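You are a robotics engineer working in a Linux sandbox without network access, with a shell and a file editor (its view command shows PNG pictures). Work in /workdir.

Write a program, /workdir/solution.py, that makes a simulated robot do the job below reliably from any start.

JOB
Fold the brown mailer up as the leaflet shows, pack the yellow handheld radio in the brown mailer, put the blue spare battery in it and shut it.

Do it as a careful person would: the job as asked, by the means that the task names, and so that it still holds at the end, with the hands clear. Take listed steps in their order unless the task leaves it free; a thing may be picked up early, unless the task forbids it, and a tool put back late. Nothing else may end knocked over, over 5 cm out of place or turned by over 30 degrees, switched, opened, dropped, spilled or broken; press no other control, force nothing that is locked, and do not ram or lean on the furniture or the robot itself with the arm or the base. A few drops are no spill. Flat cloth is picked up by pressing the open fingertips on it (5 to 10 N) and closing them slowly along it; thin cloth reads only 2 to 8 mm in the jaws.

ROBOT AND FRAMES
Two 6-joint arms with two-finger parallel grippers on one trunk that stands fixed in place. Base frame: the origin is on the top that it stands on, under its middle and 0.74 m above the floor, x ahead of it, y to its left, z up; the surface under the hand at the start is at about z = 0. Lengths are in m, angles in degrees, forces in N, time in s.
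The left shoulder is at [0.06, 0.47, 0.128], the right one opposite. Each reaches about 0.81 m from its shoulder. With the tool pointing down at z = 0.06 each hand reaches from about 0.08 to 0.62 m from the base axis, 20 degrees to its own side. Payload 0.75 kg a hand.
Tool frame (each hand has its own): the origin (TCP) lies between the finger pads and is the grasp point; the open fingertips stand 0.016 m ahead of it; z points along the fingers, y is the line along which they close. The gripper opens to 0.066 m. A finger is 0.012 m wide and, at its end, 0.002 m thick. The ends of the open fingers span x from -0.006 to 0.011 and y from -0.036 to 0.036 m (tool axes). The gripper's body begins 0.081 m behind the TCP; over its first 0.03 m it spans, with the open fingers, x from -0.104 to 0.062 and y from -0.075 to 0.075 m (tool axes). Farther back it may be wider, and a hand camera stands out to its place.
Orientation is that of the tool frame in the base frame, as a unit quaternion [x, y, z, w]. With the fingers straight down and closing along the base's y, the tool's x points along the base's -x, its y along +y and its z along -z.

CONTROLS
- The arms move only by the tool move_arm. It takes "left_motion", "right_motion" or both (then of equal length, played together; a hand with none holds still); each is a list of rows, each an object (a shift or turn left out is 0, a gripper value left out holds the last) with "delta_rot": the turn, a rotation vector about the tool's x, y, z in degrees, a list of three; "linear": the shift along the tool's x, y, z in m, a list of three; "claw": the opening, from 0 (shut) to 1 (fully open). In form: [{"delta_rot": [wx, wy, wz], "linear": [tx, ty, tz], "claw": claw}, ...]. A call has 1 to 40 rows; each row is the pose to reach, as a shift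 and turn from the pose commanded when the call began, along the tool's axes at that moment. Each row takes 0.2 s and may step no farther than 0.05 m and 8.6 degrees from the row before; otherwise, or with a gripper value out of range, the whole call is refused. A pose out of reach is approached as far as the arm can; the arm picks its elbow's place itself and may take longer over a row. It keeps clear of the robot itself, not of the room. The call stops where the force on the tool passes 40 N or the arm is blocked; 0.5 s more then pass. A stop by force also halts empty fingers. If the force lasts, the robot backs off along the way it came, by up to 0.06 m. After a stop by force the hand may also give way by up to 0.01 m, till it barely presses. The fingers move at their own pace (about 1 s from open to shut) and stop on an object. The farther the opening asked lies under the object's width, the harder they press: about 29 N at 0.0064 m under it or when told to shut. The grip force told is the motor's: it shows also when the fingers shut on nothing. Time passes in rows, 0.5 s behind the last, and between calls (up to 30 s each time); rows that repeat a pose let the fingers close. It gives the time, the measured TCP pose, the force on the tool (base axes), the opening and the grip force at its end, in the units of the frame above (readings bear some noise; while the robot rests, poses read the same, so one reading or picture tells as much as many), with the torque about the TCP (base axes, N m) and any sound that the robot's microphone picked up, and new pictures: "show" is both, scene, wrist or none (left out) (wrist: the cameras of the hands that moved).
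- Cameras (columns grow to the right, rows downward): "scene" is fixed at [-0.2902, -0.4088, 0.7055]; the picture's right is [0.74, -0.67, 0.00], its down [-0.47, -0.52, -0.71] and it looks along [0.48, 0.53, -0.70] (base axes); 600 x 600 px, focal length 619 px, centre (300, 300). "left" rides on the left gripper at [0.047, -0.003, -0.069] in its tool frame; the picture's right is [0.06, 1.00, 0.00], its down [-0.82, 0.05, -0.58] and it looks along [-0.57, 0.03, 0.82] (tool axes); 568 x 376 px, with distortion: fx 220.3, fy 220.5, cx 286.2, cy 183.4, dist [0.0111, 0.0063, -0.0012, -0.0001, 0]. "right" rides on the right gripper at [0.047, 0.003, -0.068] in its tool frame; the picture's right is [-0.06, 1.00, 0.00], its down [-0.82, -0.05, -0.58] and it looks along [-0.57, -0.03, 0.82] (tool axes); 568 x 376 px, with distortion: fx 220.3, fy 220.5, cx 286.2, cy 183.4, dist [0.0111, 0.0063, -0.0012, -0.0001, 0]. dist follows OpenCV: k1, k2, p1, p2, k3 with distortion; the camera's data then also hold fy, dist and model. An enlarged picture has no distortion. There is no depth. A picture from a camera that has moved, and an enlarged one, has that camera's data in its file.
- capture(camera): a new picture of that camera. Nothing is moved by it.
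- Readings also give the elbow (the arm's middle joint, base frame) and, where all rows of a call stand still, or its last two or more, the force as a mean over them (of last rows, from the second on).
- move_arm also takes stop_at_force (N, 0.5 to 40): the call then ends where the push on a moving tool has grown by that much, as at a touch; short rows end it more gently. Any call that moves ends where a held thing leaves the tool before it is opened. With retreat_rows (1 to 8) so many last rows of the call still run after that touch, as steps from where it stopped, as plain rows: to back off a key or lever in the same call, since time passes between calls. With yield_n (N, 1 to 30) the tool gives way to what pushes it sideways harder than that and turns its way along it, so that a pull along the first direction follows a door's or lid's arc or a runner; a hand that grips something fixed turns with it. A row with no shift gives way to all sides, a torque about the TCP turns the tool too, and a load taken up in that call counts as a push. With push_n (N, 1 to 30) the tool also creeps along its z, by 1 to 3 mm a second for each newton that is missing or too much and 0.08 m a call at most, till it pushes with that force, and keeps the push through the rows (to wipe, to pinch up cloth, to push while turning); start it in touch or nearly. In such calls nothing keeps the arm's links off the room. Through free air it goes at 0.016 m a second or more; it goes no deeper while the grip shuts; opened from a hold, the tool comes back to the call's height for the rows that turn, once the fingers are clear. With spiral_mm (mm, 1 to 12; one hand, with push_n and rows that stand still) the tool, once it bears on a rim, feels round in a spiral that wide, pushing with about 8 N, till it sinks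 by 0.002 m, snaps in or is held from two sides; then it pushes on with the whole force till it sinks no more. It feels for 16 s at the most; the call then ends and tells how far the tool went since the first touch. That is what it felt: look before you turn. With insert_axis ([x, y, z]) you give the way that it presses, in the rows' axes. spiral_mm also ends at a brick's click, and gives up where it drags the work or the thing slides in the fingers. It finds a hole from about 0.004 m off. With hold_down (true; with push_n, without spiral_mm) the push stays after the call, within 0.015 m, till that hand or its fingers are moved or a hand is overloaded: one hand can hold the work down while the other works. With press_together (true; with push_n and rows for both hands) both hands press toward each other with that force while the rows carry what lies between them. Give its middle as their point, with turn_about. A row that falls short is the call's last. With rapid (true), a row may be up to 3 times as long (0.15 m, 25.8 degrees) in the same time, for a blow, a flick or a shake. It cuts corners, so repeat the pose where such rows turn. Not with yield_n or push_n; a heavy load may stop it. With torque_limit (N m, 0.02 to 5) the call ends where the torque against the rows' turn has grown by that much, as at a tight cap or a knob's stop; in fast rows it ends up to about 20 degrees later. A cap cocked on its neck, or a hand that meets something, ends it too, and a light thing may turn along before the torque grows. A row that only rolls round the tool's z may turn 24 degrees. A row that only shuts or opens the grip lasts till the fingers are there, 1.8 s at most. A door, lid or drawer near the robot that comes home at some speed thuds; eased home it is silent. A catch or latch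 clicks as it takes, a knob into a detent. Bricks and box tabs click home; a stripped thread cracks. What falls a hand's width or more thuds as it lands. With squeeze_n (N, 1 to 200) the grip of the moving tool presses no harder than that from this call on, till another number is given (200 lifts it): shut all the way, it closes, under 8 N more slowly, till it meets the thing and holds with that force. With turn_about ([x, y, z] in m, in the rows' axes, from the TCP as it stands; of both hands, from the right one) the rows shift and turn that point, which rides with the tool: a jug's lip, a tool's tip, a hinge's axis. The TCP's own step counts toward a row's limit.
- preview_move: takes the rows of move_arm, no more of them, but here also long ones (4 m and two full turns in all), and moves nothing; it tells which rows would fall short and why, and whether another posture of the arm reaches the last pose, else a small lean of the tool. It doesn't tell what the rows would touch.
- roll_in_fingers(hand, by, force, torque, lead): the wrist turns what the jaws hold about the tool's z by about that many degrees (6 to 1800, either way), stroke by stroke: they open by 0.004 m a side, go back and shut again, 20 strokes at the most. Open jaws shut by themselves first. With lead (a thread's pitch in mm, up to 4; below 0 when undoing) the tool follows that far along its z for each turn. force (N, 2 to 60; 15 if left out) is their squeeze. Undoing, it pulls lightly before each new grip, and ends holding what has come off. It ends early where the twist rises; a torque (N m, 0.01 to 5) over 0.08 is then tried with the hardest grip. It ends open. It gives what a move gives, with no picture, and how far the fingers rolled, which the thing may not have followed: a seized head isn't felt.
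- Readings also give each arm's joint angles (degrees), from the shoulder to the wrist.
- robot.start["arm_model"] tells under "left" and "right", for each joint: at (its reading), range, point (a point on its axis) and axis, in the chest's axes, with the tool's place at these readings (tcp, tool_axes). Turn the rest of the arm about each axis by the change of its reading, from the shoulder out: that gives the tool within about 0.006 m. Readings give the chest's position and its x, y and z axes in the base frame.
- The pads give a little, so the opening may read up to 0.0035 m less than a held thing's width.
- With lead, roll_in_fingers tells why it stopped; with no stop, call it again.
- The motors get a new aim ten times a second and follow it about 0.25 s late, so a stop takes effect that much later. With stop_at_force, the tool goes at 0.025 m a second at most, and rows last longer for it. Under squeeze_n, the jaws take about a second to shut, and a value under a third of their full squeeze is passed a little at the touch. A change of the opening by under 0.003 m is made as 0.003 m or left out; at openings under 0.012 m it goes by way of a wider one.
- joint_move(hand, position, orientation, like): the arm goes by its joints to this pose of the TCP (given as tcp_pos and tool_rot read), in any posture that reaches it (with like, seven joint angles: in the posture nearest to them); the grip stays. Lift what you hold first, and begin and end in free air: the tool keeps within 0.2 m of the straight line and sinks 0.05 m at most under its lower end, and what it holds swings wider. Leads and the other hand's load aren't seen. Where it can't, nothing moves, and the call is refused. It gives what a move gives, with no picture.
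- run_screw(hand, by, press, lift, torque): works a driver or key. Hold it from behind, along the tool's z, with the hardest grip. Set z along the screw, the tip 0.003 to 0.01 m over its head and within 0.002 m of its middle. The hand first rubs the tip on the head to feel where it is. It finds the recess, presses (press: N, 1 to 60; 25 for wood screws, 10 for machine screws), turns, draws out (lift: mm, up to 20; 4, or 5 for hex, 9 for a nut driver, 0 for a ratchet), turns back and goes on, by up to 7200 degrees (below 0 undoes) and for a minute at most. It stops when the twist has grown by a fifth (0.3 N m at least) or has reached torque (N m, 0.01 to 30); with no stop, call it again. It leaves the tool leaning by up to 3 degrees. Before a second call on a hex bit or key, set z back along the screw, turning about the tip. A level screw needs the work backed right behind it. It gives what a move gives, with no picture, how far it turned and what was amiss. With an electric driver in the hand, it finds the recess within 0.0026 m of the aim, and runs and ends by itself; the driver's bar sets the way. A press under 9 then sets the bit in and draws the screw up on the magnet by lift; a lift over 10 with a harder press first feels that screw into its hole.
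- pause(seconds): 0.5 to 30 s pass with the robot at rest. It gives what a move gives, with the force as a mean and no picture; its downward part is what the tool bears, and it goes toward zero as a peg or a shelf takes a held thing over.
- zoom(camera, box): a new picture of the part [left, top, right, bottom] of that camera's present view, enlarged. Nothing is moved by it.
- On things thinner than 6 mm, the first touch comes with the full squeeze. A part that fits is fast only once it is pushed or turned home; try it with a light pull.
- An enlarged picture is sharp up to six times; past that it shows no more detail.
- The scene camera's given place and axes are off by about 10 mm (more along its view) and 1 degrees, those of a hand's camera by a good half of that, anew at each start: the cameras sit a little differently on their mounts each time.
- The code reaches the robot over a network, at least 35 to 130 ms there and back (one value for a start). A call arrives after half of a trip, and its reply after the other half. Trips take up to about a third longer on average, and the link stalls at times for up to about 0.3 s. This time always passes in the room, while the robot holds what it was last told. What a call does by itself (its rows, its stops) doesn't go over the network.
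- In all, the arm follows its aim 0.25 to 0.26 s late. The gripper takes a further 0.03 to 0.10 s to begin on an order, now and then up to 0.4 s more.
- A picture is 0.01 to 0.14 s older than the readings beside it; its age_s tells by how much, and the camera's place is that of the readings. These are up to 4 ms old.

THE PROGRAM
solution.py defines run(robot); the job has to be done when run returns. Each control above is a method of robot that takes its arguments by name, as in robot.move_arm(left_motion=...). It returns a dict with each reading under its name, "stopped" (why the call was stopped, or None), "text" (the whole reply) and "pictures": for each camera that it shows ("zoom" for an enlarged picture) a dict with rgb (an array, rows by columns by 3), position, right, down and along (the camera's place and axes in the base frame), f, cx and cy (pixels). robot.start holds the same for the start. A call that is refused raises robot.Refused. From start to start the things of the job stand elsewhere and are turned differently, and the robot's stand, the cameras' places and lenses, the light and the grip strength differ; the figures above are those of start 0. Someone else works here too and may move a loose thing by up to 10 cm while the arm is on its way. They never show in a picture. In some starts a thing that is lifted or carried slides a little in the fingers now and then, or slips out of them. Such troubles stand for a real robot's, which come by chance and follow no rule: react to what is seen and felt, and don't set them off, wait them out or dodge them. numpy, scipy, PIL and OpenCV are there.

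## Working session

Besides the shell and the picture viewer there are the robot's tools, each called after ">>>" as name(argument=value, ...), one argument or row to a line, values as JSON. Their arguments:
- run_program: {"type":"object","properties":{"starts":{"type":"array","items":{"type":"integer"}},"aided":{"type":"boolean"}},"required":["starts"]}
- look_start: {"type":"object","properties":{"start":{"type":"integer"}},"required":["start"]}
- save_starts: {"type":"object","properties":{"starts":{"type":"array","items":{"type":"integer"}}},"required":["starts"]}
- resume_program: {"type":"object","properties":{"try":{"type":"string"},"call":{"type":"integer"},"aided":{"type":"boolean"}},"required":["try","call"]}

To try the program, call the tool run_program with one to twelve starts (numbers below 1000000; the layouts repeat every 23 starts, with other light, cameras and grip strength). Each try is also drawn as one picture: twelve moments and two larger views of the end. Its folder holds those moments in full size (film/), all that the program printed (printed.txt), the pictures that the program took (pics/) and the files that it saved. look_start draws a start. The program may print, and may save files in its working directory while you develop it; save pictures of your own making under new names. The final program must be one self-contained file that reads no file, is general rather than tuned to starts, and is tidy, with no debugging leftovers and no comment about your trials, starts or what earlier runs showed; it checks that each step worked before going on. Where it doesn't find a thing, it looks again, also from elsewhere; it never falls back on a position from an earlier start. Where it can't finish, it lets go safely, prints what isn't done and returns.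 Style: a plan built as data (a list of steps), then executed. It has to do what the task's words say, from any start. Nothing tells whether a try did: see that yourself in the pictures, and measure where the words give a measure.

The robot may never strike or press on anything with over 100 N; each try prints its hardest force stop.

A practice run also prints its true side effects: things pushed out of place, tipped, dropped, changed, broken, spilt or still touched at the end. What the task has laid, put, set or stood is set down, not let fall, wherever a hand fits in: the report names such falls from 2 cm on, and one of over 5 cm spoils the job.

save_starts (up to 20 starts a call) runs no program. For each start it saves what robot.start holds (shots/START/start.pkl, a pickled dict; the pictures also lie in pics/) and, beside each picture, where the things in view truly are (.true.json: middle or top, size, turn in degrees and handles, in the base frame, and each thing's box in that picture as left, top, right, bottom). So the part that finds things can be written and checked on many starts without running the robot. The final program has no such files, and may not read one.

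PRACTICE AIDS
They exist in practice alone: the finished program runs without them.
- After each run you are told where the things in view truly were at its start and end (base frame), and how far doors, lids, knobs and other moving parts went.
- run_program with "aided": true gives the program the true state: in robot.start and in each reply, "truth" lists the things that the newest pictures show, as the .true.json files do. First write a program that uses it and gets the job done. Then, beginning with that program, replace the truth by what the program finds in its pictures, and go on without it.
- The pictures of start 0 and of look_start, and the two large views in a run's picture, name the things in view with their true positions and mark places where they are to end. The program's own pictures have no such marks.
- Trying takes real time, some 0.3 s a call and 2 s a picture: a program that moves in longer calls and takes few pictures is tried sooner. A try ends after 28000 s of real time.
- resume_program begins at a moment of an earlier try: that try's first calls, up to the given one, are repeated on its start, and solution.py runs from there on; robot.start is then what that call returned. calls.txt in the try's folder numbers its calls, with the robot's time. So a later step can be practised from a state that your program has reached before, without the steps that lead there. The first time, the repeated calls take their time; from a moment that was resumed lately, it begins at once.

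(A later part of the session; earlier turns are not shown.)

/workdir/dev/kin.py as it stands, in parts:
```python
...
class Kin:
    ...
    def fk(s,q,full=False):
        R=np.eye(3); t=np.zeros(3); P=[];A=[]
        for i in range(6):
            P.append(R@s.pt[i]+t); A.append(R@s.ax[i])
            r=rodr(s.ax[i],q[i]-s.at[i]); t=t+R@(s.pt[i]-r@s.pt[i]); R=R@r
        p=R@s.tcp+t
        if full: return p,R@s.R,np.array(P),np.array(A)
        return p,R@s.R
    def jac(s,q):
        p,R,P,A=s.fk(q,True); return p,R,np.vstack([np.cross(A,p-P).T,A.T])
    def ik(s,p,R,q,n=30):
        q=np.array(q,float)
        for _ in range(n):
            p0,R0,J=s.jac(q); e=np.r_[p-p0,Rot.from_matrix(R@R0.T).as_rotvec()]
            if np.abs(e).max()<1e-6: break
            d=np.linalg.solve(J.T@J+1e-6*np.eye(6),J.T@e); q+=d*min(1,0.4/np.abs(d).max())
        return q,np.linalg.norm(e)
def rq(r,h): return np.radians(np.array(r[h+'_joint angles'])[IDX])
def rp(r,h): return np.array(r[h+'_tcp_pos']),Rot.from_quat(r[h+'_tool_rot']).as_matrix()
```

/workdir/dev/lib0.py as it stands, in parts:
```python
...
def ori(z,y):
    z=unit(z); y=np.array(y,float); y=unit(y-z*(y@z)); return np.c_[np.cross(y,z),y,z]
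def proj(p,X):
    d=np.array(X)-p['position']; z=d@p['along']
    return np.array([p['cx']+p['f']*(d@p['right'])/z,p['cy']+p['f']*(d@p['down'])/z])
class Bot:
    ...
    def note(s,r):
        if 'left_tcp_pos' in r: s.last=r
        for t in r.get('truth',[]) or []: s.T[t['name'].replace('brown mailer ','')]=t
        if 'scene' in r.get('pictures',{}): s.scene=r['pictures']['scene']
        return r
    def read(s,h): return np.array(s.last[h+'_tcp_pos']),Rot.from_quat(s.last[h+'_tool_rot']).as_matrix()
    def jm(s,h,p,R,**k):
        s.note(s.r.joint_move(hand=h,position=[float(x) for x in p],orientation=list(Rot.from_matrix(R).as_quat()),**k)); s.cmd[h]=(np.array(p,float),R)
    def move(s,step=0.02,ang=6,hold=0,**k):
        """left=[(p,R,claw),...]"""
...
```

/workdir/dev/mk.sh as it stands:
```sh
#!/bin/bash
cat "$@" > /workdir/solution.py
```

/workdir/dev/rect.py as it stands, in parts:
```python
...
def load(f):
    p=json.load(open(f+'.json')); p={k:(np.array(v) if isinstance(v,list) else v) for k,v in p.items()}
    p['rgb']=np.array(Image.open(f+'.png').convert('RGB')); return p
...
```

```bash
cd /workdir; cat > dev/vis0.py <<'E'
import numpy as np,cv2
from scipy.spatial.transform import Rotation as Rot
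from scipy.ndimage import map_coordinates
HALF=[(-107.7,0),(-109.3,5.6),(-113.3,9.6),(-118.7,11),(-118.7,87.4),(-116.7,87.4),(-114.9,112.3),(-100.9,137),(-60.9,137),(-57,133),None,(-55.2,137),(-55.2,155.9),(-51.2,155.9),(-51,162.5),(-48.4,224.9),(-38.6,224.9),(-36.8,228),(-19.5,228),(-18,224.9),(18,224.9),(19.5,228),(36.8,228),(38.6,224.9),(48.4,224.9),(51,162.5),(51.2,155.9),(55.2,155.9),(55.2,137),None,(57,133),(60.9,137),(100.9,137),(114.9,112.3),(116.7,87.4),None,(123,89.4),(126.2,98),(133.1,108.4),(141.3,116.8),(152.7,126.3),(165.4,135.4),(196.9,135.4),(216.8,79.6),(223.5,79.6),(223.5,75.4),(261,75.4),None,(281.5,55),(281.5,0)]
SLOT=[(16.8,81.7),(39.6,81.7),(39.6,86.2),(16.8,86.2),(16.8,81.7)]
def samples(step=4):
    P=[];N=[]
    for sg in (1,-1):
        for poly in (HALF,SLOT,[(-u,v) for u,v in SLOT][::-1]):
            for a,b in zip(poly[:-1],poly[1:]):
                if a is None or b is None: continue
                a=np.array(a);b=np.array(b);L=np.linalg.norm(b-a)
                if L<5: continue
                n=int(L/step); d=(b-a)/L
                for t in (np.arange(n)+.5)/n:
                    p=a+(b-a)*t; P.append([p[0],sg*p[1],3]); N.append([-d[1],sg*d[0],0,poly is HALF])
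    N=np.array(N); return np.array(P)/1e3,N[:,:3],N[:,3]>0
SP,SN,SO=samples()
def campose(p): 
    return np.array(p['position']),Rot.from_matrix(np.c_[p['right'],p['down'],p['along']]).as_matrix()
def pix(p,C):
    z=np.maximum(C[:,2],1e-3); x=C[:,0]/z;y=C[:,1]/z
    if 'dist' in p:
        k1,k2,p1,p2,k3=p['dist']; r2=np.minimum(x*x+y*y,4); d=1+k1*r2+k2*r2**2+k3*r2**3
        x,y=x*d+2*p1*x*y+p2*(r2+2*x*x),y*d+p1*(r2+2*y*y)+2*p2*x*y
    return np.c_[p['cx']+p['f']*x,p['cy']+p.get('fy',p['f'])*y]
def feats(rgb):
    f=cv2.GaussianBlur(rgb.astype(np.float32),(0,0),0.7); R,G,B=f[...,0],f[...,1],f[...,2]
    return (R-G)/(R+G+10),(R-B)/(R+B+10),f.mean(2),R-0.5*G-0.5*B
def locate(p,Mp,MR,pos,R,dbg=None):
    a,b,l,lin=feats(p['rgb']); H,W=a.shape
    card=((a>0.04)&(b>0.12)&(l>25)).astype(np.float32); table=((a<-0.025)&(l>18)).astype(np.float32)
    X=Mp+SP@MR.T; Nn=SN@MR.T; pos=pos.copy(); R=R.copy()
    for rng in (45,45,30,30,20,12,8,5,4,3,3):
        C=(X-pos)@R; x=pix(p,C); n=pix(p,(X+Nn*1e-3-pos)@R)-x
        t=pix(p,(X+np.cross(Nn,[0,0,1])*1e-3-pos)@R)-x; t/=np.linalg.norm(t,axis=1)[:,None]+1e-9
        m=np.c_[-t[:,1],t[:,0]]; m*=np.sign((m*n).sum(1))[:,None]
        ok=(C[:,2]>0.03)&(x[:,0]>6)&(x[:,0]<W-6)&(x[:,1]>6)&(x[:,1]<H-6)
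        if rng>8: ok&=SO
        s=np.arange(-rng-10,rng+10.01,0.5); Q=x[:,None]+s[None,:,None]*m[:,None]-0.5
        g=lambda im:map_coordinates(im,[Q[...,1],Q[...,0]],order=1,mode='nearest')
        ca,ta,li=g(card),g(table),g(lin)
        cs=lambda v:np.c_[np.zeros(len(v)),np.cumsum(v,1)]
        cc,ct=cs(ca),cs(ta); I=np.arange(20,len(s)-20)
        ins=(cc[:,I-2]-cc[:,I-10])/8; out=(ct[:,I+20]-ct[:,I+3])/17
        gr=li[:,I-1]-li[:,I+1]
        sc=gr*(ins>0.7)*((out>0.35)|(~SO[:,None]&(gr>3)))*(1-0.5*np.abs(s[I])/rng)
        j=sc.argmax(1); k=np.arange(len(j)); ok&=(sc[k,j]>1)&(j>0)&(j<len(I)-1)
        j=np.clip(j,1,len(I)-2); g0,g1,g2=gr[k,j-1],gr[k,j],gr[k,j+1]
        d=s[I][j]+0.5*np.clip(0.5*(g0-g2)/(g0-2*g1+g2-1e-6),-1,1)
        tgt=x+d[:,None]*m
        if ok.sum()<15: return None
        for it in range(4):
            C=(X[ok]-pos)@R; x0=pix(p,C); r=((tgt[ok]-x0)*m[ok]).sum(1)
            J=np.zeros((len(r),6))
            for i in range(6):
                e=np.zeros(3);e[i%3]=1e-5
                J[:,i]=((pix(p,C-e if i<3 else C-np.cross(e,C))-x0)*m[ok]).sum(1)/1e-5
            w=1/(1+(r/(0.15*rng))**2)
            Hs=J.T@(J*w[:,None]); dx=np.linalg.solve(Hs+np.diag([1e4]*3+[100]*3)*rng**2*0.1,J.T@(w*r))
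            pos=pos+R@dx[:3]; R=R@Rot.from_rotvec(dx[3:]).as_matrix()
    inl=np.abs(r)<1.5
    if dbg is not None:
        im=p['rgb'].copy()
        for q in pix(p,(X-pos)@R)[((X-pos)@R)[:,2]>0.03]: cv2.circle(im,tuple(int(v) for v in np.clip(q,-9,999)),1,(255,0,0),-1)
        for q in tgt[ok][inl]: cv2.circle(im,tuple(int(v) for v in q),1,(0,255,255),-1)
        dbg.append(im)
    return dict(pos=pos,R=R,n=int(inl.sum()),nok=int(ok.sum()),rms=float(np.sqrt(np.mean(r[inl]**2))),H=Hs,X=X[ok][inl],tgt=tgt[ok][inl],m=m[ok][inl],idx=np.flatnonzero(ok)[inl])
def mframe(T):
    m=[t for t in T if t['name']=='brown mailer'][0]; c=np.array(m['centre'][:2])
    loc={'lid':(171.3,0),'tuck flap':(252.5,0),'back wall':(86.5,0),'left lid wing':(171.4,103.5),'right lid wing':(171.4,-103.5),'left back ear':(84.9,111.3),'right back ear':(84.9,-111.3),'left outer wall':(0,123.6),'right outer wall':(0,-123.6),'right inner wall':(0,-194.7),'left inner wall':(0,194.7),'right wall top':(0,-159.3),'left wall top':(0,159.3)}
    A=[(0,0)];B=[c]
    for t in T:
        n=t['name'].replace('brown mailer ','')
        if n in loc: A.append(loc[n]);B.append(t['centre'][:2])
    A=np.array(A)/1e3;B=np.array(B); a=(A-A.mean(0))@[1,1j]; b=(B-B.mean(0))@[1,1j]; th=np.angle((b*a.conj()).sum())
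    MR=Rot.from_rotvec([0,0,th]).as_matrix(); return np.r_[B.mean(0)-MR[:2,:2]@A.mean(0),0],MR
E
cat > dev/a1.py <<'E'
import sys; sys.path.insert(0,'dev')
from kin import *; from vis0 import *
from PIL import Image
np.set_printoptions(precision=1)
out={}
for st in (14,21,10):
    D=pickle.load(open(f'runs/008_start{st}/log.pkl','rb')); Mp,MR=mframe(D['T0']); dbg=[]
    for e in D['log']:
        if e.get('pic') is None or e['tag']=='scene': continue
        h=e['h']; pos,R=campose(e['pic']); f=locate(e['pic'],Mp,MR,pos,R,dbg); e['loc']=f
        if f is None: print('none'); continue
        p,Rt=rp(e['r'],h); dR=f['R']@R.T; pt=f['pos']+dR@(p-pos)
        if st==21: print(h[0],e['tag'][0],f['n'],f['nok'],round(f['rms'],2),'p',p*1e3,'dtcp',(pt-p)*1e3,'dtool',Rt.T@(pt-p)*1e3,'drot',Rot.from_matrix(dR).as_rotvec(degrees=True),'tool',Rt.T@Rot.from_matrix(dR).as_rotvec(degrees=True))
    out[st]=D
    if st==21: Image.fromarray(np.vstack([np.hstack(dbg[i:i+3]) for i in (0,3)])).save('tmp/a.png')
pickle.dump(out,open('tmp/loc.pkl','wb'))
E
python3 dev/a1.py
```

```text
l f 87 87 0.31 p [311.5 179.5 111.9] dtcp [ 7.2 -2.1 -2.3] dtool [-4.7 -4.6  4.3] drot [-3.   5.6  4.9] tool [ 0.3  2.2 -7.7]
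l f 260 260 0.25 p [277.9 253.  152.8] dtcp [-2.  -6.1 -0.6] dtool [ 0.8 -5.6  3.2] drot [0.4 3.7 4.8] tool [ 2.4  2.1 -5.2]
l f 133 134 0.23 p [324.6 270.6 130.5] dtcp [ 3.5 -7.2  0.1] dtool [-1.6 -7.2  3.2] drot [-1.5  4.6  5. ] tool [ 2.1  2.1 -6.3]
l f 205 205 0.27 p [189.5 200.6 108.4] dtcp [-1.2 -4.3 -2.8] dtool [ 0.4 -3.4  4. ] drot [0.3 4.3 5.8] tool [ 1.3  2.8 -6.6]
l f 114 114 0.26 p [276.3 191.  122.9] dtcp [ 4.7 -4.9 -0.8] dtool [-1.4 -5.8  3.3] drot [-1.8  5.4  5. ] tool [ 0.7  2.5 -7.2]
l f 178 178 0.23 p [276.6 159.8 147.7] dtcp [-2.  -0.6 -5.1] dtool [ 1.1 -0.4  5.4] drot [-0.   3.4  5.8] tool [ 1.3  3.  -5.9]
l f 137 137 0.23 p [315.6 171.8 131.7] dtcp [ 0.5 -6.3  1.4] dtool [-1.4 -6.1  1.7] drot [-0.2  4.6  4.8] tool [ 2.3  1.5 -6.1]
l f 226 226 0.27 p [231.1 202.8  96.8] dtcp [-0.4 -7.   0.2] dtool [-2.9 -5.8  2.8] drot [0.2 4.3 5.6] tool [ 2.3  0.8 -6.7]
l f 186 186 0.26 p [213.6 295.1  83.4] dtcp [-0.3 -7.3 -2.7] dtool [-2.  -5.8  4.7] drot [-0.5  3.8  6.1] tool [ 2.1  1.3 -6.8]
l f 110 110 0.24 p [258.3 299.8  83.9] dtcp [ 5.5 -7.4 -0.8] dtool [-4.4 -6.5  5. ] drot [-2.3  4.4  5.6] tool [ 1.6  1.1 -7.2]
l f 140 140 0.21 p [260.  263.2  98.8] dtcp [ 2.2 -4.3 -3.7] dtool [-2.  -2.3  5.3] drot [-1.8  4.4  6.2] tool [ 1.1  1.7 -7.5]
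l f 131 131 0.23 p [323.8 200.  123. ] dtcp [ 4.6 -6.5  2.2] dtool [-0.6 -8.1  1.5] drot [-1.2  5.2  4.5] tool [ 1.7  2.3 -6.4]
l f 312 313 0.24 p [202.5 270.9 140.6] dtcp [ 2.7 -9.3  2.7] dtool [-0.5 -9.7  2.4] drot [-0.3  4.7  4.3] tool [ 2.5  1.8 -5.6]
l f 130 130 0.24 p [235.3 160.7 128.9] dtcp [ 0.1 -7.6  3.7] dtool [-5.  -6.7  1.4] drot [0.5 4.7 4.6] tool [ 2.5 -0.3 -6.2]
l c 66 67 0.21 p [159.2 145.7  28.3] dtcp [ 1.6 -1.7 -4.2] dtool [-1.8  0.1  4.5] drot [0.3 4.4 7. ] tool [ 0.1  1.6 -8.1]
l c 58 59 0.4 p [159.9 141.5  15.6] dtcp [-2.5  3.8 -3.5] dtool [2.7 4.7 1.8] drot [0.3 4.2 7.7] tool [ 0.   0.9 -8.7]
l c 47 53 0.51 p [160.  141.6  15.5] dtcp [-19.2   5.9  -2.3] dtool [19.6  4.9  0.4] drot [-0.1  3.4 11.5] tool [  0.3  -1.4 -11.9]
l c 54 57 0.43 p [160.  141.2  15.5] dtcp [-6.9  4.8 -3.3] dtool [7.3 5.2 1.3] drot [0.2 3.9 8.7] tool [ 0.1  0.2 -9.5]
l c 63 65 0.23 p [159.8 140.7  16. ] dtcp [ 1.   4.1 -4. ] dtool [-0.7  5.4  2.1] drot [0.2 4.4 6.9] tool [-0.1  1.4 -8.1]
l c 60 62 0.29 p [159.9 140.9  15.9] dtcp [ 0.1  3.8 -3.9] dtool [0.2 5.  2.1] drot [0.3 4.4 7.1] tool [-0.1  1.2 -8.2]
l c 52 52 0.17 p [155.2 151.5  20.6] dtcp [ 4.6 -3.1 -4.1] dtool [-4.9 -1.1  4.7] drot [0.4 4.4 6.9] tool [ 0.1  1.7 -8. ]
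r f 168 168 0.31 p [222.3  -4.   59.2] dtcp [12.4 -5.4  0.6] dtool [-11.6  -6.4  -2.8] drot [-2.1  0.6  5.5] tool [ 1.4  3.5 -4.6]
r f 148 148 0.28 p [ 214.9 -107.9  125. ] dtcp [15.9 -7.6  1.5] dtool [-12.4 -12.6  -1.5] drot [-3.1  1.4  5. ] tool [ 1.5  3.3 -4.8]
r f 98 98 0.26 p [291.6  30.6 138.9] dtcp [ 16.1 -12.6   2.1] dtool [-19.   -7.5  -0.9] drot [-2.9  1.6  4.6] tool [ 2.6  1.7 -4.8]
r f 170 170 0.29 p [ 290.8 -101.2  111. ] dtcp [10.6 -3.9  1.6] dtool [-9.9 -2.7 -5. ] drot [-0.2  1.4  6.2] tool [ 1.1  4.  -4.8]
r f 167 167 0.32 p [208.7 -18.2 116.9] dtcp [18.8 -6.4  0.6] dtool [-13.9 -14.1   0.7] drot [-4.1 -1.1  3.5] tool [ 1.8  2.7 -4.4]
r f 190 191 0.28 p [254.5  12.4 123.2] dtcp [10.9 -5.6  3.1] dtool [-4.9 -7.1 -9.2] drot [0.5 1.1 6.1] tool [ 0.3  3.7 -5. ]
r f 96 96 0.23 p [248.4  28.6 109.5] dtcp [ 13.  -11.8  -0.7] dtool [-17.   -1.9  -4.2] drot [-1.4  0.6  5.5] tool [ 2.8  1.1 -4.8]
r f 146 146 0.27 p [ 220.4 -101.4  136.5] dtcp [10.1 -8.8  0.7] dtool [-10.6  -1.8  -7.9] drot [1.4 1.3 5.9] tool [ 2.7  2.4 -5. ]
r f 186 187 0.21 p [255.  -77.  148.6] dtcp [14.  -6.2  1.9] dtool [ -6.2 -14.   -1.3] drot [-3.2  1.8  4.8] tool [ 0.3  3.6 -4.8]
r f 150 150 0.23 p [233.2 -57.4  76.6] dtcp [8.2 1.1 3. ] dtool [-8.1 -3.3 -1.2] drot [-1.2  0.   5.9] tool [-1.7  3.4 -4.7]
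r f 196 198 0.25 p [175.1 -31.1  68.3] dtcp [17.5 -7.7  2.8] dtool [-12.1 -14.9  -1.6] drot [-3.5  0.8  4.5] tool [ 1.6  2.9 -4.7]
r f 47 47 0.26 p [285.7 -17.6  69. ] dtcp [12.3 -9.8  0.6] dtool [-14.4  -4.9  -4.1] drot [-1.2  1.5  5.7] tool [ 2.5  2.2 -5. ]
r f 96 96 0.3 p [309.4   4.6 117.9] dtcp [ 14.1 -14.1  -1.3] dtool [-19.9   1.2  -1.4] drot [-1.8  1.4  5. ] tool [ 3.   1.1 -4.5]
r f 146 146 0.23 p [185.   41.6 134.9] dtcp [13.9 -7.4  4.3] dtool [ -3.6 -12.8  -9.4] drot [-0.8  1.6  5.9] tool [ 0.7  3.4 -5.1]
r c 40 40 0.22 p [152.   49.4  24.9] dtcp [ 14.6 -17.9   3.8] dtool [-15.9 -14.2  -9.6] drot [-1.6  0.7  5.9] tool [ 1.7  2.7 -5.3]
none
none
none
none
none
none
```

View /workdir/tmp/a.png

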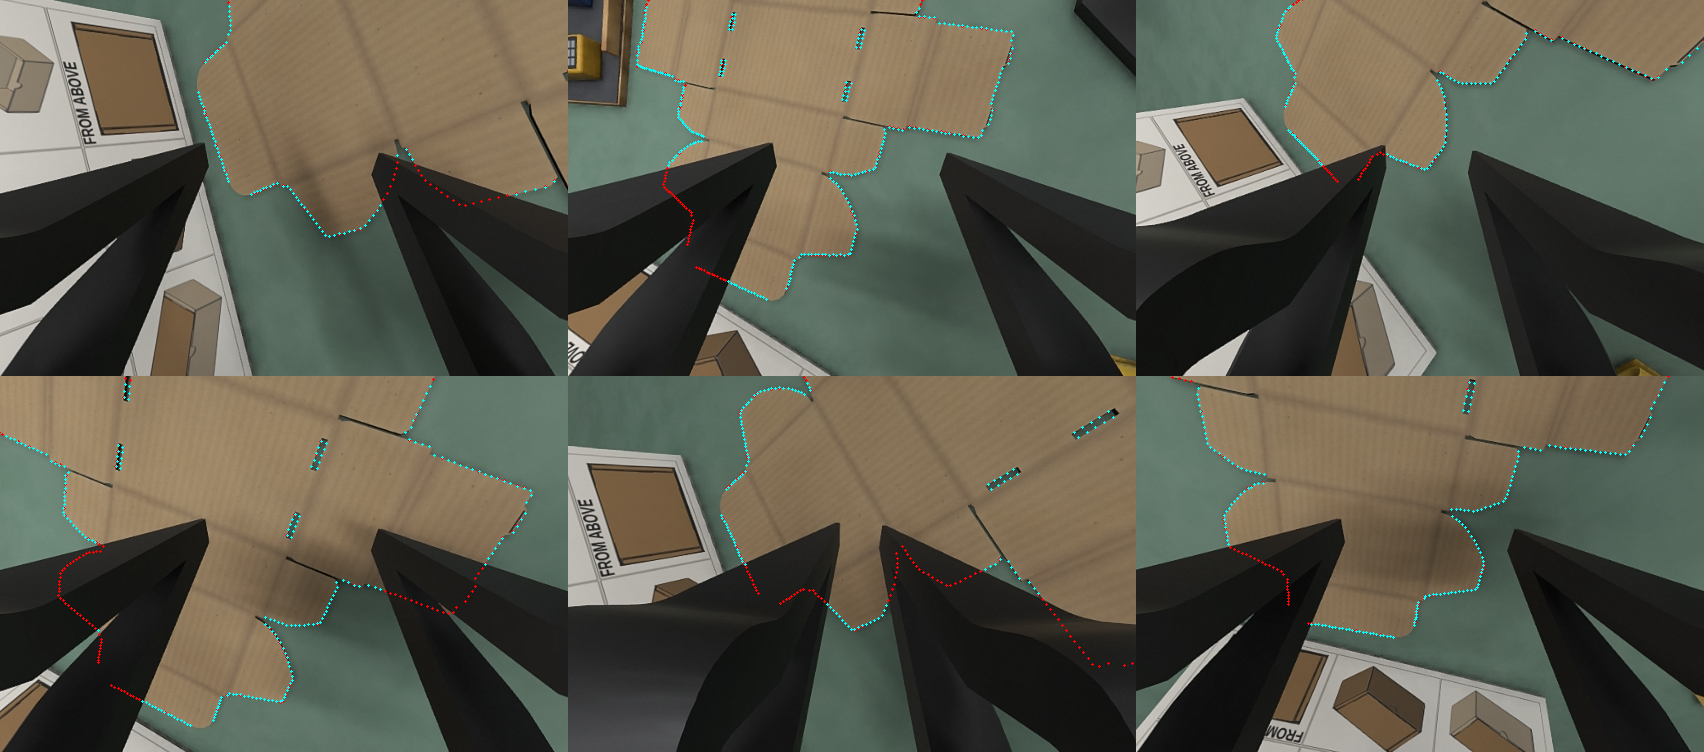

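```bash
cd /workdir; cat > dev/a2.py <<'E'
import sys; sys.path.insert(0,'dev')
from kin import *; from vis0 import *
from scipy.optimize import least_squares
np.set_printoptions(precision=1)
O=pickle.load(open('tmp/loc.pkl','rb'))
def grav(K,q):
    p,R,P,A=K.fk(q,True)
    ms=[(0.8,(P[1]+P[2])/2+0.2*(P[2]-P[1]),1),(0.32,(P[2]+P[3])/2,2),(0.41,(P[3]+P[4])/2,3),(0.12,(P[4]+P[5])/2,4),(0.7,p-0.115*R[:,2]-0.01*R[:,0],5)]
    t=np.zeros(6)
    for m,c,j in ms:
        for i in range(j+1): t[i]+=np.cross(A[i],c-P[i])@[0,0,-9.81*m]
    return t
for mode in (0,1,2,3):
  print('MODE',mode)
  for st,D in O.items():
    Mp,MR=mframe(D['T0'])
    for h in ('left','right'):
        K=Kin(D['model'][h]); E=[e for e in D['log'] if e.get('h')==h and e['tag']=='free' and e['loc'] and e['loc']['n']>60]
        E=[e for e in E if e['loc']['n']>0.9*e['loc']['nok']]
        for e in E:
            p,R=rp(e['r'],h); e['q']=K.ik(p,R,rq(e['r'],h))[0]; cp,cR=campose(e['pic']); e['g']=grav(K,e['q'])
            e['mp']=R.T@(cp-p); e['mR']=R.T@cR
            e['dq']=e['q']-K.ik(*e['cmd'][h],e['q'])[0]
        mp=np.mean([e['mp'] for e in E],0); mR=Rot.from_matrix([e['mR'] for e in E]).mean().as_matrix()
        def model(x,e):
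            q=e['q']+x[:6]
            if mode>=1: q=q+x[15:21]*e['g']
            if mode>=2: q=q+x[21:27]*np.tanh(e['g']/0.05)
            if mode>=3: q=q+x[27:33]*np.tanh(e['dq']/0.003)
            p,R=K.fk(q); dR=Rot.from_rotvec([0,0,x[14]]).as_matrix()
            p=Mp+dR@(p-Mp)+[x[12],x[13],0]; R=dR@R
            return p+R@(mp+x[6:9]),R@mR@Rot.from_rotvec(x[9:12]).as_matrix(),p
        def err(x,e):
            cp,cR,p=model(x,e); f=e['loc']; return np.r_[f['R'].T@(cp-f['pos']),Rot.from_matrix(f['R'].T@cR).as_rotvec()]
        for e in E: e['W']=np.linalg.cholesky(np.linalg.inv(np.linalg.inv(e['loc']['H'])*1.0+np.diag([.0005**2]*3+[.003**2]*3))).T
        sig=np.r_[[.06]*6,[.007]*3,[.012]*3,.0005,.0005,.002,[.005]*3,[.02]*3,[.01]*12]
        r=least_squares(lambda x:np.r_[np.concatenate([e['W']@err(x,e) for e in E]),x/sig],np.zeros(33),x_scale=sig,max_nfev=15); x=r.x
        ee=np.array([err(x,e) for e in E]); tip=np.array([v[:3]+np.cross(v[3:],[0,-0.02,0.09]) for v in ee])
        print(st,h[0],len(E),'off',np.degrees(x[:6]),'cam',x[6:9]*1e3,np.degrees(x[9:12]),'rms tip',tip.std(0)*1e3,np.degrees(ee[:,3:].std(0)).round(2).tolist())
        if mode>=1: print('      flex',np.degrees(x[15:21]).round(2).tolist(),'bl',np.degrees(x[21:27]),np.degrees(x[27:33]))
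E
python3 dev/a2.py
```

```text
MODE 0
14 l 13 off [-1.6 -0.  -0.1  3.8  1.1  1.5] cam [-1.   1.3  6. ] [-0.2  0.3  0.1] rms tip [0.4 0.3 0.3] [0.15, 0.11, 0.07]
14 r 13 off [ 1.2  1.4 -1.2 -4.1  0.6 -5. ] cam [-10.2   3.4  14.2] [-0.7 -0.2 -0.5] rms tip [1.5 1.8 1.8] [0.32, 0.42, 0.17]
21 l 14 off [-1.2 -0.1 -0.1  2.7  1.1  4.4] cam [-2.6 -2.1  6.9] [0.5 0.4 0.1] rms tip [0.3 0.3 0.3] [0.1, 0.12, 0.05]
21 r 13 off [-1.  -0.1 -0.4  0.2  3.3 -4.9] cam [-9.3 -0.6 -0.8] [ 1.1  0.2 -0.1] rms tip [0.6 0.3 0.7] [0.29, 0.28, 0.18]
10 l 14 off [ 1.5  0.1 -0.3 -3.7  0.  -0.3] cam [10.3  1.4  1.4] [-0.2  0.2  0.1] rms tip [0.6 0.5 0.3] [0.16, 0.13, 0.12]
10 r 14 off [-0.6 -0.2  0.1  2.6 -0.8 -4.6] cam [-0.2  0.6  3.5] [ 0.2 -0.  -0.3] rms tip [0.3 0.3 0.3] [0.06, 0.11, 0.06]
MODE 1
14 l 13 off [-1.6 -0.1 -0.2  3.8  1.   1.5] cam [-1.   1.2  5.9] [-0.2  0.3  0.1] rms tip [0.3 0.3 0.3] [0.15, 0.11, 0.07]
      flex [0.0, 0.02, 0.02, 0.0, -0.25, 0.31] bl [0. 0. 0. 0. 0. 0.] [0. 0. 0. 0. 0. 0.]
14 r 13 off [ 1.2 -0.2  0.8 -4.1  0.4 -5. ] cam [-9.6  3.5 15.3] [-0.7 -0.4 -0.5] rms tip [1.4 1.5 1.5] [0.29, 0.36, 0.14]
      flex [-0.0, 0.18, -0.51, -0.99, 0.82, -0.2] bl [0. 0. 0. 0. 0. 0.] [0. 0. 0. 0. 0. 0.]
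21 l 14 off [-1.2 -0.2 -0.3  2.7  1.   4.4] cam [-2.7 -2.2  6.9] [0.5 0.4 0.1] rms tip [0.3 0.3 0.3] [0.11, 0.12, 0.05]
      flex [-0.0, 0.01, 0.08, 0.03, -0.07, 0.18] bl [0. 0. 0. 0. 0. 0.] [0. 0. 0. 0. 0. 0.]
21 r 13 off [-1.   0.2 -0.8  0.3  3.4 -4.9] cam [-9.3 -0.6 -1. ] [ 1.   0.3 -0. ] rms tip [0.7 0.4 0.6] [0.29, 0.26, 0.16]
      flex [0.0, -0.04, 0.11, 0.38, -0.3, 0.47] bl [0. 0. 0. 0. 0. 0.] [0. 0. 0. 0. 0. 0.]
10 l 14 off [ 1.6  0.1 -0.3 -3.7  0.1 -0.2] cam [10.3  1.5  1.7] [-0.2  0.2  0.1] rms tip [0.6 0.4 0.3] [0.15, 0.14, 0.11]
      flex [0.0, -0.0, -0.0, 0.02, 0.48, -0.15] bl [0. 0. 0. 0. 0. 0.] [0. 0. 0. 0. 0. 0.]
10 r 14 off [-0.5 -0.3 -0.1  2.6 -0.9 -4.6] cam [-0.2  0.7  3.5] [ 0.2 -0.  -0.3] rms tip [0.3 0.3 0.3] [0.06, 0.1, 0.06]
      flex [0.0, 0.0, 0.09, -0.03, -0.08, 0.07] bl [0. 0. 0. 0. 0. 0.] [0. 0. 0. 0. 0. 0.]
MODE 2
14 l 13 off [-1.6 -0.2 -0.2  3.8  1.1  1.4] cam [-1.   1.2  6. ] [-0.2  0.2  0.1] rms tip [0.3 0.3 0.3] [0.15, 0.11, 0.06]
      flex [0.0, 0.03, 0.02, 0.09, -0.18, 0.08] bl [ 0.  -0.  -0.   0.  -0.   0.3] [0. 0. 0. 0. 0. 0.]
14 r 13 off [ 1.2 -0.2  0.9 -4.2  0.2 -4.9] cam [-9.5  3.7 15.3] [-0.7 -0.3 -0.5] rms tip [1.5 1.4 1.6] [0.27, 0.35, 0.14]
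      flex [0.0, 0.18, -0.53, -1.11, 0.26, -0.06] bl [-0.  -0.   0.   0.   0.3 -0.1] [0. 0. 0. 0. 0. 0.]
21 l 14 off [-1.2 -0.2 -0.3  2.7  1.   4.3] cam [-2.7 -2.2  7. ] [0.5 0.4 0.1] rms tip [0.3 0.3 0.3] [0.11, 0.11, 0.06]
      flex [0.0, 0.01, 0.07, 0.1, 0.25, 0.04] bl [ 0.  -0.  -0.  -0.1 -0.1  0.2] [0. 0. 0. 0. 0. 0.]
21 r 13 off [-1.   0.2 -0.7  0.3  3.4 -5. ] cam [-9.3 -0.6 -1.1] [ 1.   0.3 -0. ] rms tip [0.6 0.3 0.6] [0.3, 0.26, 0.16]
      flex [-0.0, -0.04, 0.09, 0.96, -0.34, 0.09] bl [ 0.   0.  -0.  -0.1  0.   0.3] [0. 0. 0. 0. 0. 0.]
10 l 14 off [ 1.6  0.1 -0.4 -3.7  0.1 -0.2] cam [10.3  1.5  1.6] [-0.2  0.2  0.1] rms tip [0.6 0.4 0.3] [0.14, 0.13, 0.11]
      flex [-0.0, -0.0, 0.01, 0.08, 0.69, -0.01] bl [ 0.   0.  -0.  -0.  -0.1 -0.1] [0. 0. 0. 0. 0. 0.]
10 r 14 off [-0.5 -0.3 -0.2  2.6 -0.9 -4.6] cam [-0.2  0.7  3.5] [ 0.2 -0.  -0.3] rms tip [0.3 0.3 0.3] [0.06, 0.1, 0.06]
      flex [0.0, 0.0, 0.1, -0.0, -0.03, 0.03] bl [-0. -0. -0. -0. -0.  0.] [0. 0. 0. 0. 0. 0.]
MODE 3
14 l 13 off [-1.6 -0.1 -0.1  3.7  1.1  1.4] cam [-1.1  1.1  5.8] [-0.2  0.2  0. ] rms tip [0.3 0.2 0.2] [0.15, 0.11, 0.05]
      flex [-0.0, -0.0, -0.0, 0.23, -0.12, 0.1] bl [-0.  -0.  -0.   0.  -0.   0.3] [-0.   0.   0.1  0.  -0.  -0. ]
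14 r 13 off [ 1.1 -0.   0.5 -4.2 -0.2 -5. ] cam [-8.7  3.9 14.8] [-0.5 -0.3 -0.5] rms tip [1.2 1.2 1.7] [0.26, 0.25, 0.14]
      flex [-0.0, 0.16, -0.33, -1.03, 0.42, -0.06] bl [ 0.  -0.   0.   0.   0.3 -0.1] [ 0.1  0.  -0.3  0.1 -0.5 -0.1]
21 l 14 off [-1.2 -0.1 -0.3  2.7  1.   4.3] cam [-2.7 -2.2  6.8] [0.5 0.4 0.1] rms tip [0.3 0.3 0.3] [0.11, 0.11, 0.06]
      flex [-0.0, 0.01, 0.07, 0.12, 0.28, 0.05] bl [-0.  -0.  -0.  -0.  -0.1  0.2] [ 0.  0.  0. -0. -0. -0.]
21 r 13 off [-1.   0.5 -0.9  0.3  3.3 -5.1] cam [-9.5 -0.6 -1.7] [ 1.   0.3 -0. ] rms tip [0.6 0.3 0.5] [0.29, 0.24, 0.17]
      flex [-0.0, -0.06, 0.12, 0.72, -0.5, 0.12] bl [-0.   0.  -0.  -0.2  0.   0.5] [ 0.1 -0.2  0.   0.2 -0.1  0.1]
10 l 14 off [ 1.6  0.1 -0.4 -3.7  0.1 -0.2] cam [10.3  1.4  1.8] [-0.2  0.2  0.1] rms tip [0.6 0.4 0.3] [0.15, 0.13, 0.1]
      flex [0.0, 0.0, 0.03, 0.18, 0.66, 0.0] bl [-0.   0.  -0.  -0.  -0.  -0.1] [-0.  -0.  -0.  -0.1 -0.  -0. ]
10 r 14 off [-0.5 -0.2 -0.1  2.6 -0.9 -4.6] cam [-0.3  0.6  3.2] [ 0.2 -0.  -0.3] rms tip [0.3 0.3 0.2] [0.07, 0.1, 0.06]
      flex [-0.0, -0.0, 0.04, 0.07, 0.09, 0.01] bl [-0. -0. -0. -0. -0. -0.] [ 0.  -0.   0.1 -0.   0.   0. ]
```

```bash
cd /workdir; cat > dev/a3.py <<'E'
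import sys; sys.path.insert(0,'dev')
from kin import *; from vis0 import *
np.set_printoptions(precision=3)
exec(open('dev/a2.py').read().split('for mode')[0].split("np.set_print")[1].split('\n',1)[1])
rows=[]
for st,D in O.items():
    for h in ('left','right'):
        K=Kin(D['model'][h]); prev=None; 
        for e in D['log']:
            if e.get('h')!=h: continue
            p,R=rp(e['r'],h); q=K.ik(p,R,rq(e['r'],h))[0]; qc,er=K.ik(*e['cmd'][h],q)
            F=np.array(e['r'].get(h+'_mean force',e['r'][h+'_contact_force'])); T=np.array(e['r'][h+'_ft_torque'])
            tau=K.jac(q)[2].T@np.r_[F,T]
            if prev is not None and er<1e-4 and np.abs(q-qc).max()<0.05:
                # direction of the last bit of the straight move
                p0,R0=prev; p1,R1=e['cmd'][h]; rv=Rot.from_matrix(R1.T@R0).as_rotvec()
                qb=K.ik(p1+0.1*(p0-p1),R1@Rot.from_rotvec(0.1*rv).as_matrix(),qc)[0]
                rows.append((st,h,e['tag'],q-qc,grav(K,q),np.tanh((qc-qb)/0.002),tau))
            prev=e['cmd'][h]
for grp in [None,14,21,10]:
  print('start',grp)
  for i in range(6):
    R_=[r for r in rows if r[2]=='free' and grp in (None,r[0])]
    A=np.array([[r[4][i],r[5][i]] for r in R_]); y=np.degrees([r[3][i] for r in R_])
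    x=np.linalg.lstsq(A,y,rcond=None)[0]
    R2=[r for r in rows if r[2]=='contact' and grp in (None,r[0])]
    y2=np.degrees([r[3][i] for r in R2])-x[0]*np.array([r[4][i] for r in R2]); t=np.array([r[6][i] for r in R2])
    k=np.polyfit(t,y2,1)
    print(i,'deg/Nm grav, deg fric',x,'res',(A@x-y).std().round(2),'| contact deg/Nm',k,'kp',(57.3/k[0]).round(0),'res',(np.polyval(k,t)-y2).std().round(2), 'g range',A[:,0].min().round(2),A[:,0].max().round(2))
E
python3 dev/a3.py; python3 - <<'E'
import pickle,sys; sys.path.insert(0,'/workdir/dev')
from kin import *
np.set_printoptions(precision=4)
for st in (14,21,10):
  D=pickle.load(open(f'/workdir/runs/008_start{st}/log.pkl','rb'))
  for h in ('left','right'):
    K=Kin(D['model'][h]); p,R,P,A=K.fk(np.radians([0,0,90,0,0,0]),True)
    if st==14: print(h,p,R.round(3).tolist(),P.round(4).tolist(),A.round(3).tolist())
    else: print(p,P[2],P[4])
E
```

```text
start None
0 deg/Nm grav, deg fric [ 0.    -0.217] res 0.2 | contact deg/Nm [ 0.832 -0.068] kp 69.0 res 0.16 g range 0.0 0.0
1 deg/Nm grav, deg fric [ 0.145 -0.435] res 0.31 | contact deg/Nm [0.276 0.029] kp 208.0 res 0.3 g range 0.15 8.78
2 deg/Nm grav, deg fric [ 0.159 -0.404] res 0.3 | contact deg/Nm [0.269 0.051] kp 213.0 res 0.19 g range 2.61 3.93
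3 deg/Nm grav, deg fric [ 1.026 -0.123] res 0.21 | contact deg/Nm [0.499 0.307] kp 115.0 res 0.29 g range -0.4 0.21
4 deg/Nm grav, deg fric [ 0.129 -0.083] res 0.22 | contact deg/Nm [0.331 0.048] kp 173.0 res 0.25 g range -0.24 0.43
5 deg/Nm grav, deg fric [ 0.79  -0.274] res 0.31 | contact deg/Nm [ 5.8  -0.43] kp 10.0 res 0.36 g range -0.01 0.05
start 14
0 deg/Nm grav, deg fric [ 0.    -0.156] res 0.24 | contact deg/Nm [ 0.909 -0.116] kp 63.0 res 0.16 g range 0.0 0.0
1 deg/Nm grav, deg fric [ 0.161 -0.433] res 0.26 | contact deg/Nm [ 0.287 -0.096] kp 200.0 res 0.22 g range 0.15 7.61
2 deg/Nm grav, deg fric [ 0.157 -0.453] res 0.27 | contact deg/Nm [0.274 0.056] kp 209.0 res 0.12 g range 2.61 3.85
3 deg/Nm grav, deg fric [ 1.002 -0.108] res 0.21 | contact deg/Nm [0.884 0.575] kp 65.0 res 0.22 g range -0.3 0.21
4 deg/Nm grav, deg fric [0.06  0.027] res 0.19 | contact deg/Nm [0.356 0.104] kp 161.0 res 0.2 g range -0.24 0.38
5 deg/Nm grav, deg fric [-0.14 -0.2 ] res 0.33 | contact deg/Nm [ 5.352 -0.635] kp 11.0 res 0.29 g range 0.0 0.04
start 21
0 deg/Nm grav, deg fric [ 0.    -0.196] res 0.17 | contact deg/Nm [ 0.79 -0.11] kp 73.0 res 0.16 g range 0.0 0.0
1 deg/Nm grav, deg fric [ 0.154 -0.439] res 0.36 | contact deg/Nm [ 0.282 -0.002] kp 203.0 res 0.28 g range 2.22 8.63
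2 deg/Nm grav, deg fric [ 0.155 -0.43 ] res 0.32 | contact deg/Nm [0.258 0.128] kp 222.0 res 0.23 g range 3.09 3.87
3 deg/Nm grav, deg fric [ 1.135 -0.165] res 0.19 | contact deg/Nm [0.368 0.271] kp 156.0 res 0.23 g range -0.38 0.14
4 deg/Nm grav, deg fric [ 0.05  -0.093] res 0.23 | contact deg/Nm [0.336 0.038] kp 171.0 res 0.27 g range -0.22 0.42
5 deg/Nm grav, deg fric [ 1.14  -0.374] res 0.22 | contact deg/Nm [ 6.109 -0.368] kp 9.0 res 0.35 g range 0.0 0.05
start 10
0 deg/Nm grav, deg fric [ 0.    -0.279] res 0.18 | contact deg/Nm [ 0.826 -0.007] kp 69.0 res 0.14 g range 0.0 0.0
1 deg/Nm grav, deg fric [ 0.133 -0.448] res 0.28 | contact deg/Nm [0.275 0.154] kp 209.0 res 0.34 g range 0.29 8.78
2 deg/Nm grav, deg fric [ 0.166 -0.341] res 0.29 | contact deg/Nm [ 0.271 -0.049] kp 211.0 res 0.13 g range 2.76 3.93
3 deg/Nm grav, deg fric [ 0.959 -0.093] res 0.22 | contact deg/Nm [0.317 0.22 ] kp 181.0 res 0.25 g range -0.4 0.15
4 deg/Nm grav, deg fric [ 0.218 -0.149] res 0.2 | contact deg/Nm [0.309 0.027] kp 186.0 res 0.24 g range -0.22 0.43
5 deg/Nm grav, deg fric [ 1.869 -0.217] res 0.34 | contact deg/Nm [ 5.612 -0.413] kp 10.0 res 0.34 g range -0.01 0.04
left [0.6193 0.47   0.4282] [[0.001, -0.0, 1.0], [-0.001, 1.0, 0.0], [-1.0, -0.001, 0.001]] [[0.06, 0.47, 0.08], [0.06, 0.47, 0.128], [0.1196, 0.47, 0.4281], [0.3196, 0.47, 0.428], [0.4195, 0.47, 0.4281], [0.5242, 0.4701, 0.4281]] [[0.0, 0.0, -1.0], [-0.0, 1.0, 0.0], [-0.0, 1.0, 0.0], [-1.0, -0.0, -0.0], [-0.0, 1.0, 0.0], [-1.0, -0.0, -0.0]]
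right [ 0.6193 -0.47    0.4281] [[0.001, 0.0, 1.0], [0.001, 1.0, -0.0], [-1.0, 0.001, 0.001]] [[0.06, -0.47, 0.08], [0.06, -0.47, 0.128], [0.1195, -0.47, 0.428], [0.3196, -0.47, 0.428], [0.4195, -0.47, 0.428], [0.5242, -0.47, 0.428]] [[0.0, 0.0, 1.0], [0.0, 1.0, 0.0], [0.0, 1.0, -0.0], [1.0, -0.0, -0.0], [0.0, 1.0, 0.0], [1.0, -0.0, -0.0]]
[0.6193 0.4701 0.4282] [0.1195 0.47   0.4281] [0.4195 0.47   0.4281]
[ 0.6193 -0.47    0.4281] [ 0.1195 -0.47    0.428 ] [ 0.4196 -0.47    0.428 ]
[0.6193 0.47   0.4281] [0.1196 0.47   0.428 ] [0.4195 0.47   0.4281]
[ 0.6193 -0.47    0.4281] [ 0.1195 -0.47    0.4281] [ 0.4195 -0.4699  0.428 ]
```

```bash
cd /workdir; cat > dev/a4.py <<'E'
import sys; sys.path.insert(0,'dev')
from kin import *; from vis0 import *
from scipy.optimize import least_squares
np.set_printoptions(precision=2)
exec(open('dev/a2.py').read().split('for mode')[0].split("np.set_print")[1].split('\n',1)[1])
seqs=[]
for st,D in O.items():
    for h in ('left','right'):
        K=Kin(D['model'][h]); prev=None; S=[]
        for e in D['log']:
            if e.get('h')!=h or e['tag']!='free': continue
            p,R=rp(e['r'],h); q=K.ik(p,R,rq(e['r'],h))[0]; qc,er=K.ik(*e['cmd'][h],q)
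            if er>1e-4 or np.abs(q-qc).max()>0.05: break
            if prev is not None:
                p0,R0=prev; p1,R1=e['cmd'][h]; rv=Rot.from_matrix(R1.T@R0).as_rotvec(); Q=[qc]
                for t in np.linspace(0,1,12)[1:]: Q.append(K.ik(p1+t*(p0-p1),R1@Rot.from_rotvec(t*rv).as_matrix(),Q[-1])[0])
                Q=np.array(Q[::-1]); S.append((np.degrees(Q),np.array([grav(K,x) for x in Q]),np.degrees(qp),np.degrees(q)))
            prev=e['cmd'][h]; qp=q
        seqs.append((st,h,S))
for st,h,S in seqs:
    o=f'{st} {h[0]} {len(S)} '
    for i in range(6):
        def f(x):
            r=[]
            for Q,G,qp,q in S:
                s=qp[i]
                for a,g in zip(Q[:,i],G[:,i]): s=np.clip(s,a+x[0]*g+x[2]-x[1],a+x[0]*g+x[2]+x[1])
                r.append(q[i]-s)
            return np.r_[r,x[0]*0.01,x[2]*0.2]
        r=least_squares(f,[0.15,0.3,0]); o+=f' |{r.x} {r.fun[:-2].std():.2f}'
    print(o)
st,h,S=seqs[2]
for Q,G,qp,q in S: print('q',q,'e',q-Q[-1],'v',Q[-1]-Q[-2],'g',G[-1,1:3])
E
python3 dev/a4.py
```

```text
14 l 13  |[-0.    0.16 -0.03] 0.24 |[0.09 0.29 0.17] 0.24 |[ 0.2   0.44 -0.17] 0.20 |[ 0.2   0.14 -0.16] 0.19 |[ 0.44 -0.    0.01] 0.19 |[-6.49  0.27  0.19] 0.36
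14 r 4  |[-0.    0.27 -0.01] 0.16 |[0.1  0.67 0.33] 0.06 |[ 0.29  0.54 -0.35] 0.19 |[2.58 0.17 0.27] 0.14 |[-0.11  0.06 -0.08] 0.12 |[0.94 0.07 0.04] 0.02
21 l 13  |[-0.    0.18  0.03] 0.14 |[0.08 0.3  0.33] 0.17 |[-0.01  0.44  0.43] 0.13 |[1.16 0.18 0.01] 0.20 |[ 1.5  -0.    0.01] 0.15 |[0.65 0.38 0.04] 0.25
21 r 13  |[-0.    0.27 -0.02] 0.14 |[0.12 0.77 0.15] 0.18 |[ 0.33  0.52 -0.46] 0.26 |[ 0.54  0.21 -0.07] 0.17 |[-0.48  0.17 -0.01] 0.19 |[ 5.13  0.38 -0.13] 0.17
10 l 13  |[-0.    0.29  0.01] 0.20 |[0.14 0.36 0.01] 0.19 |[ 0.21  0.37 -0.24] 0.17 |[-0.23  0.09 -0.24] 0.20 |[0.41 0.2  0.02] 0.15 |[ 1.43  0.06 -0.07] 0.37
10 r 13  |[-0.    0.28  0.01] 0.16 |[0.11 0.6  0.24] 0.20 |[ 0.53  0.28 -1.3 ] 0.31 |[ 1.01  0.14 -0.1 ] 0.15 |[ 0.51  0.11 -0.17] 0.19 |[13.17  0.29 -0.19] 0.18
q [ 27.03   3.31 107.65  28.19  90.4   19.96] e [ 0.08  0.2   1.07 -0.24 -0.44  0.37] v [ 0.16  1.1  -1.99 -1.77  4.3  -2.53] g [4.94 3.37]
q [ 17.05  -2.22 118.96  37.23  69.45  19.9 ] e [ 0.27  1.21 -0.12 -0.48  0.02  0.2 ] v [-0.79 -0.51  1.17  1.08 -2.05 -0.17] g [4.28 3.42]
q [ 49.84  -7.33 125.06  24.74  63.58  42.48] e [ 0.09  0.75  0.18 -0.3  -0.2   0.18] v [ 3.28  0.35 -0.19 -1.05 -0.21  2.42] g [3.74 3.39]
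q [ 35.55  -7.95 127.79  42.74  48.38  48.97] e [ 0.09  0.72  0.11 -0.11  0.13 -0.51] v [-0.84  0.07  0.24  1.77 -1.68  0.79] g [3.77 3.49]
q [50.04  8.01 96.02  9.73 80.47 43.97] e [-0.26  0.45  0.77  0.19  0.33  0.3 ] v [ 1.5   1.57 -2.8  -2.47  2.85 -1.5 ] g [5.7  3.66]
q [ 32.56   8.81 104.67  36.81  72.04  11.14] e [ 0.25  0.39 -0.22 -0.79  0.06  0.63] v [-1.55  0.6   0.55  2.64  0.11 -3.2 ] g [5.61 3.48]
q [ 39.36  -3.08 125.33  34.18  61.06  -5.38] e [-0.19  0.79  0.1  -0.03  0.08  0.46] v [ 0.84 -1.11  1.75 -0.3  -1.07 -1.22] g [4.09 3.28]
q [ 32.45 -17.61 139.8   22.46  58.78   3.71] e [ 0.15  0.8  -0.05  0.12  0.17 -0.55] v [-0.82 -1.3   1.18 -1.14 -0.02  0.84] g [2.48 3.27]
q [ 20.74 -20.73 146.37  39.4   44.63   2.03] e [ 0.38  0.64 -0.08 -0.81  0.14  0.95] v [-0.82 -0.14  0.63  2.02 -1.38 -0.5 ] g [2.18 3.29]
q [ 38.64 -19.29 138.74  16.04  41.74  17.46] e [-0.42  0.43  0.78  0.24  0.29 -0.54] v [ 1.54  0.33 -0.82 -2.32  0.07  1.43] g [2.64 3.58]
q [ 24.49   4.67 116.12  48.76  65.29  30.35] e [ 0.03  0.42  0.63 -0.41 -0.08 -0.21] v [-0.8   1.9  -1.52  2.7   1.61  2.16] g [5.02 3.33]
q [ 19.5  -13.22 134.92  45.41  80.25  15.21] e [ 0.25  0.69  0.03 -0.24 -0.28  0.21] v [-0.51 -1.75  1.59 -0.56  1.55 -1.22] g [2.82 3.12]
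q [ 38.21   1.18 118.89  46.96  67.32 -23.88] e [-0.    0.52  1.02 -0.29 -0.31  0.2 ] v [ 1.28  1.37 -1.74 -0.1  -0.91 -3.66] g [4.67 3.37]
```

```bash
cd /workdir; cat > dev/e3.py <<'E'
def run(robot):
    b=Bot(robot); log=[]
    K={h:Kin(robot.start['arm_model'][h]) for h in ('left','right')}
    q={}
    for h,sg in (('left',1),('right',-1)):
        p=np.array([0.2,0.03+sg*0.17,0.16]); R=ori((0,-sg*0.4,-1),(0,1,0)); b.jm(h,p,R)
        q[h]=K[h].ik(p,R,rq(b.last,h))[0]
    sgn=np.array([1,-1,-1,1,1,1])
    for d in [0.15]*16+[0]*2+[-0.15]*20+[0.8]*16+[-0.8]*16+[0]*2:
        for h in q: q[h]=q[h]+np.radians(d)*sgn*[1,1,0.6,1,1,1]
        b.move(**{h:[(*K[h].fk(q[h]),None)] for h in q},step=0.05)
        log.append((b.last['time_s'],{h:(q[h].copy(),K[h].ik(*rp(b.last,h),q[h])[0],rq(b.last,h)) for h in q}))
    pickle.dump(log,open('log.pkl','wb'))
E
dev/mk.sh dev/kin.py dev/lib0.py dev/e3.py
```

```text
(no output)
```

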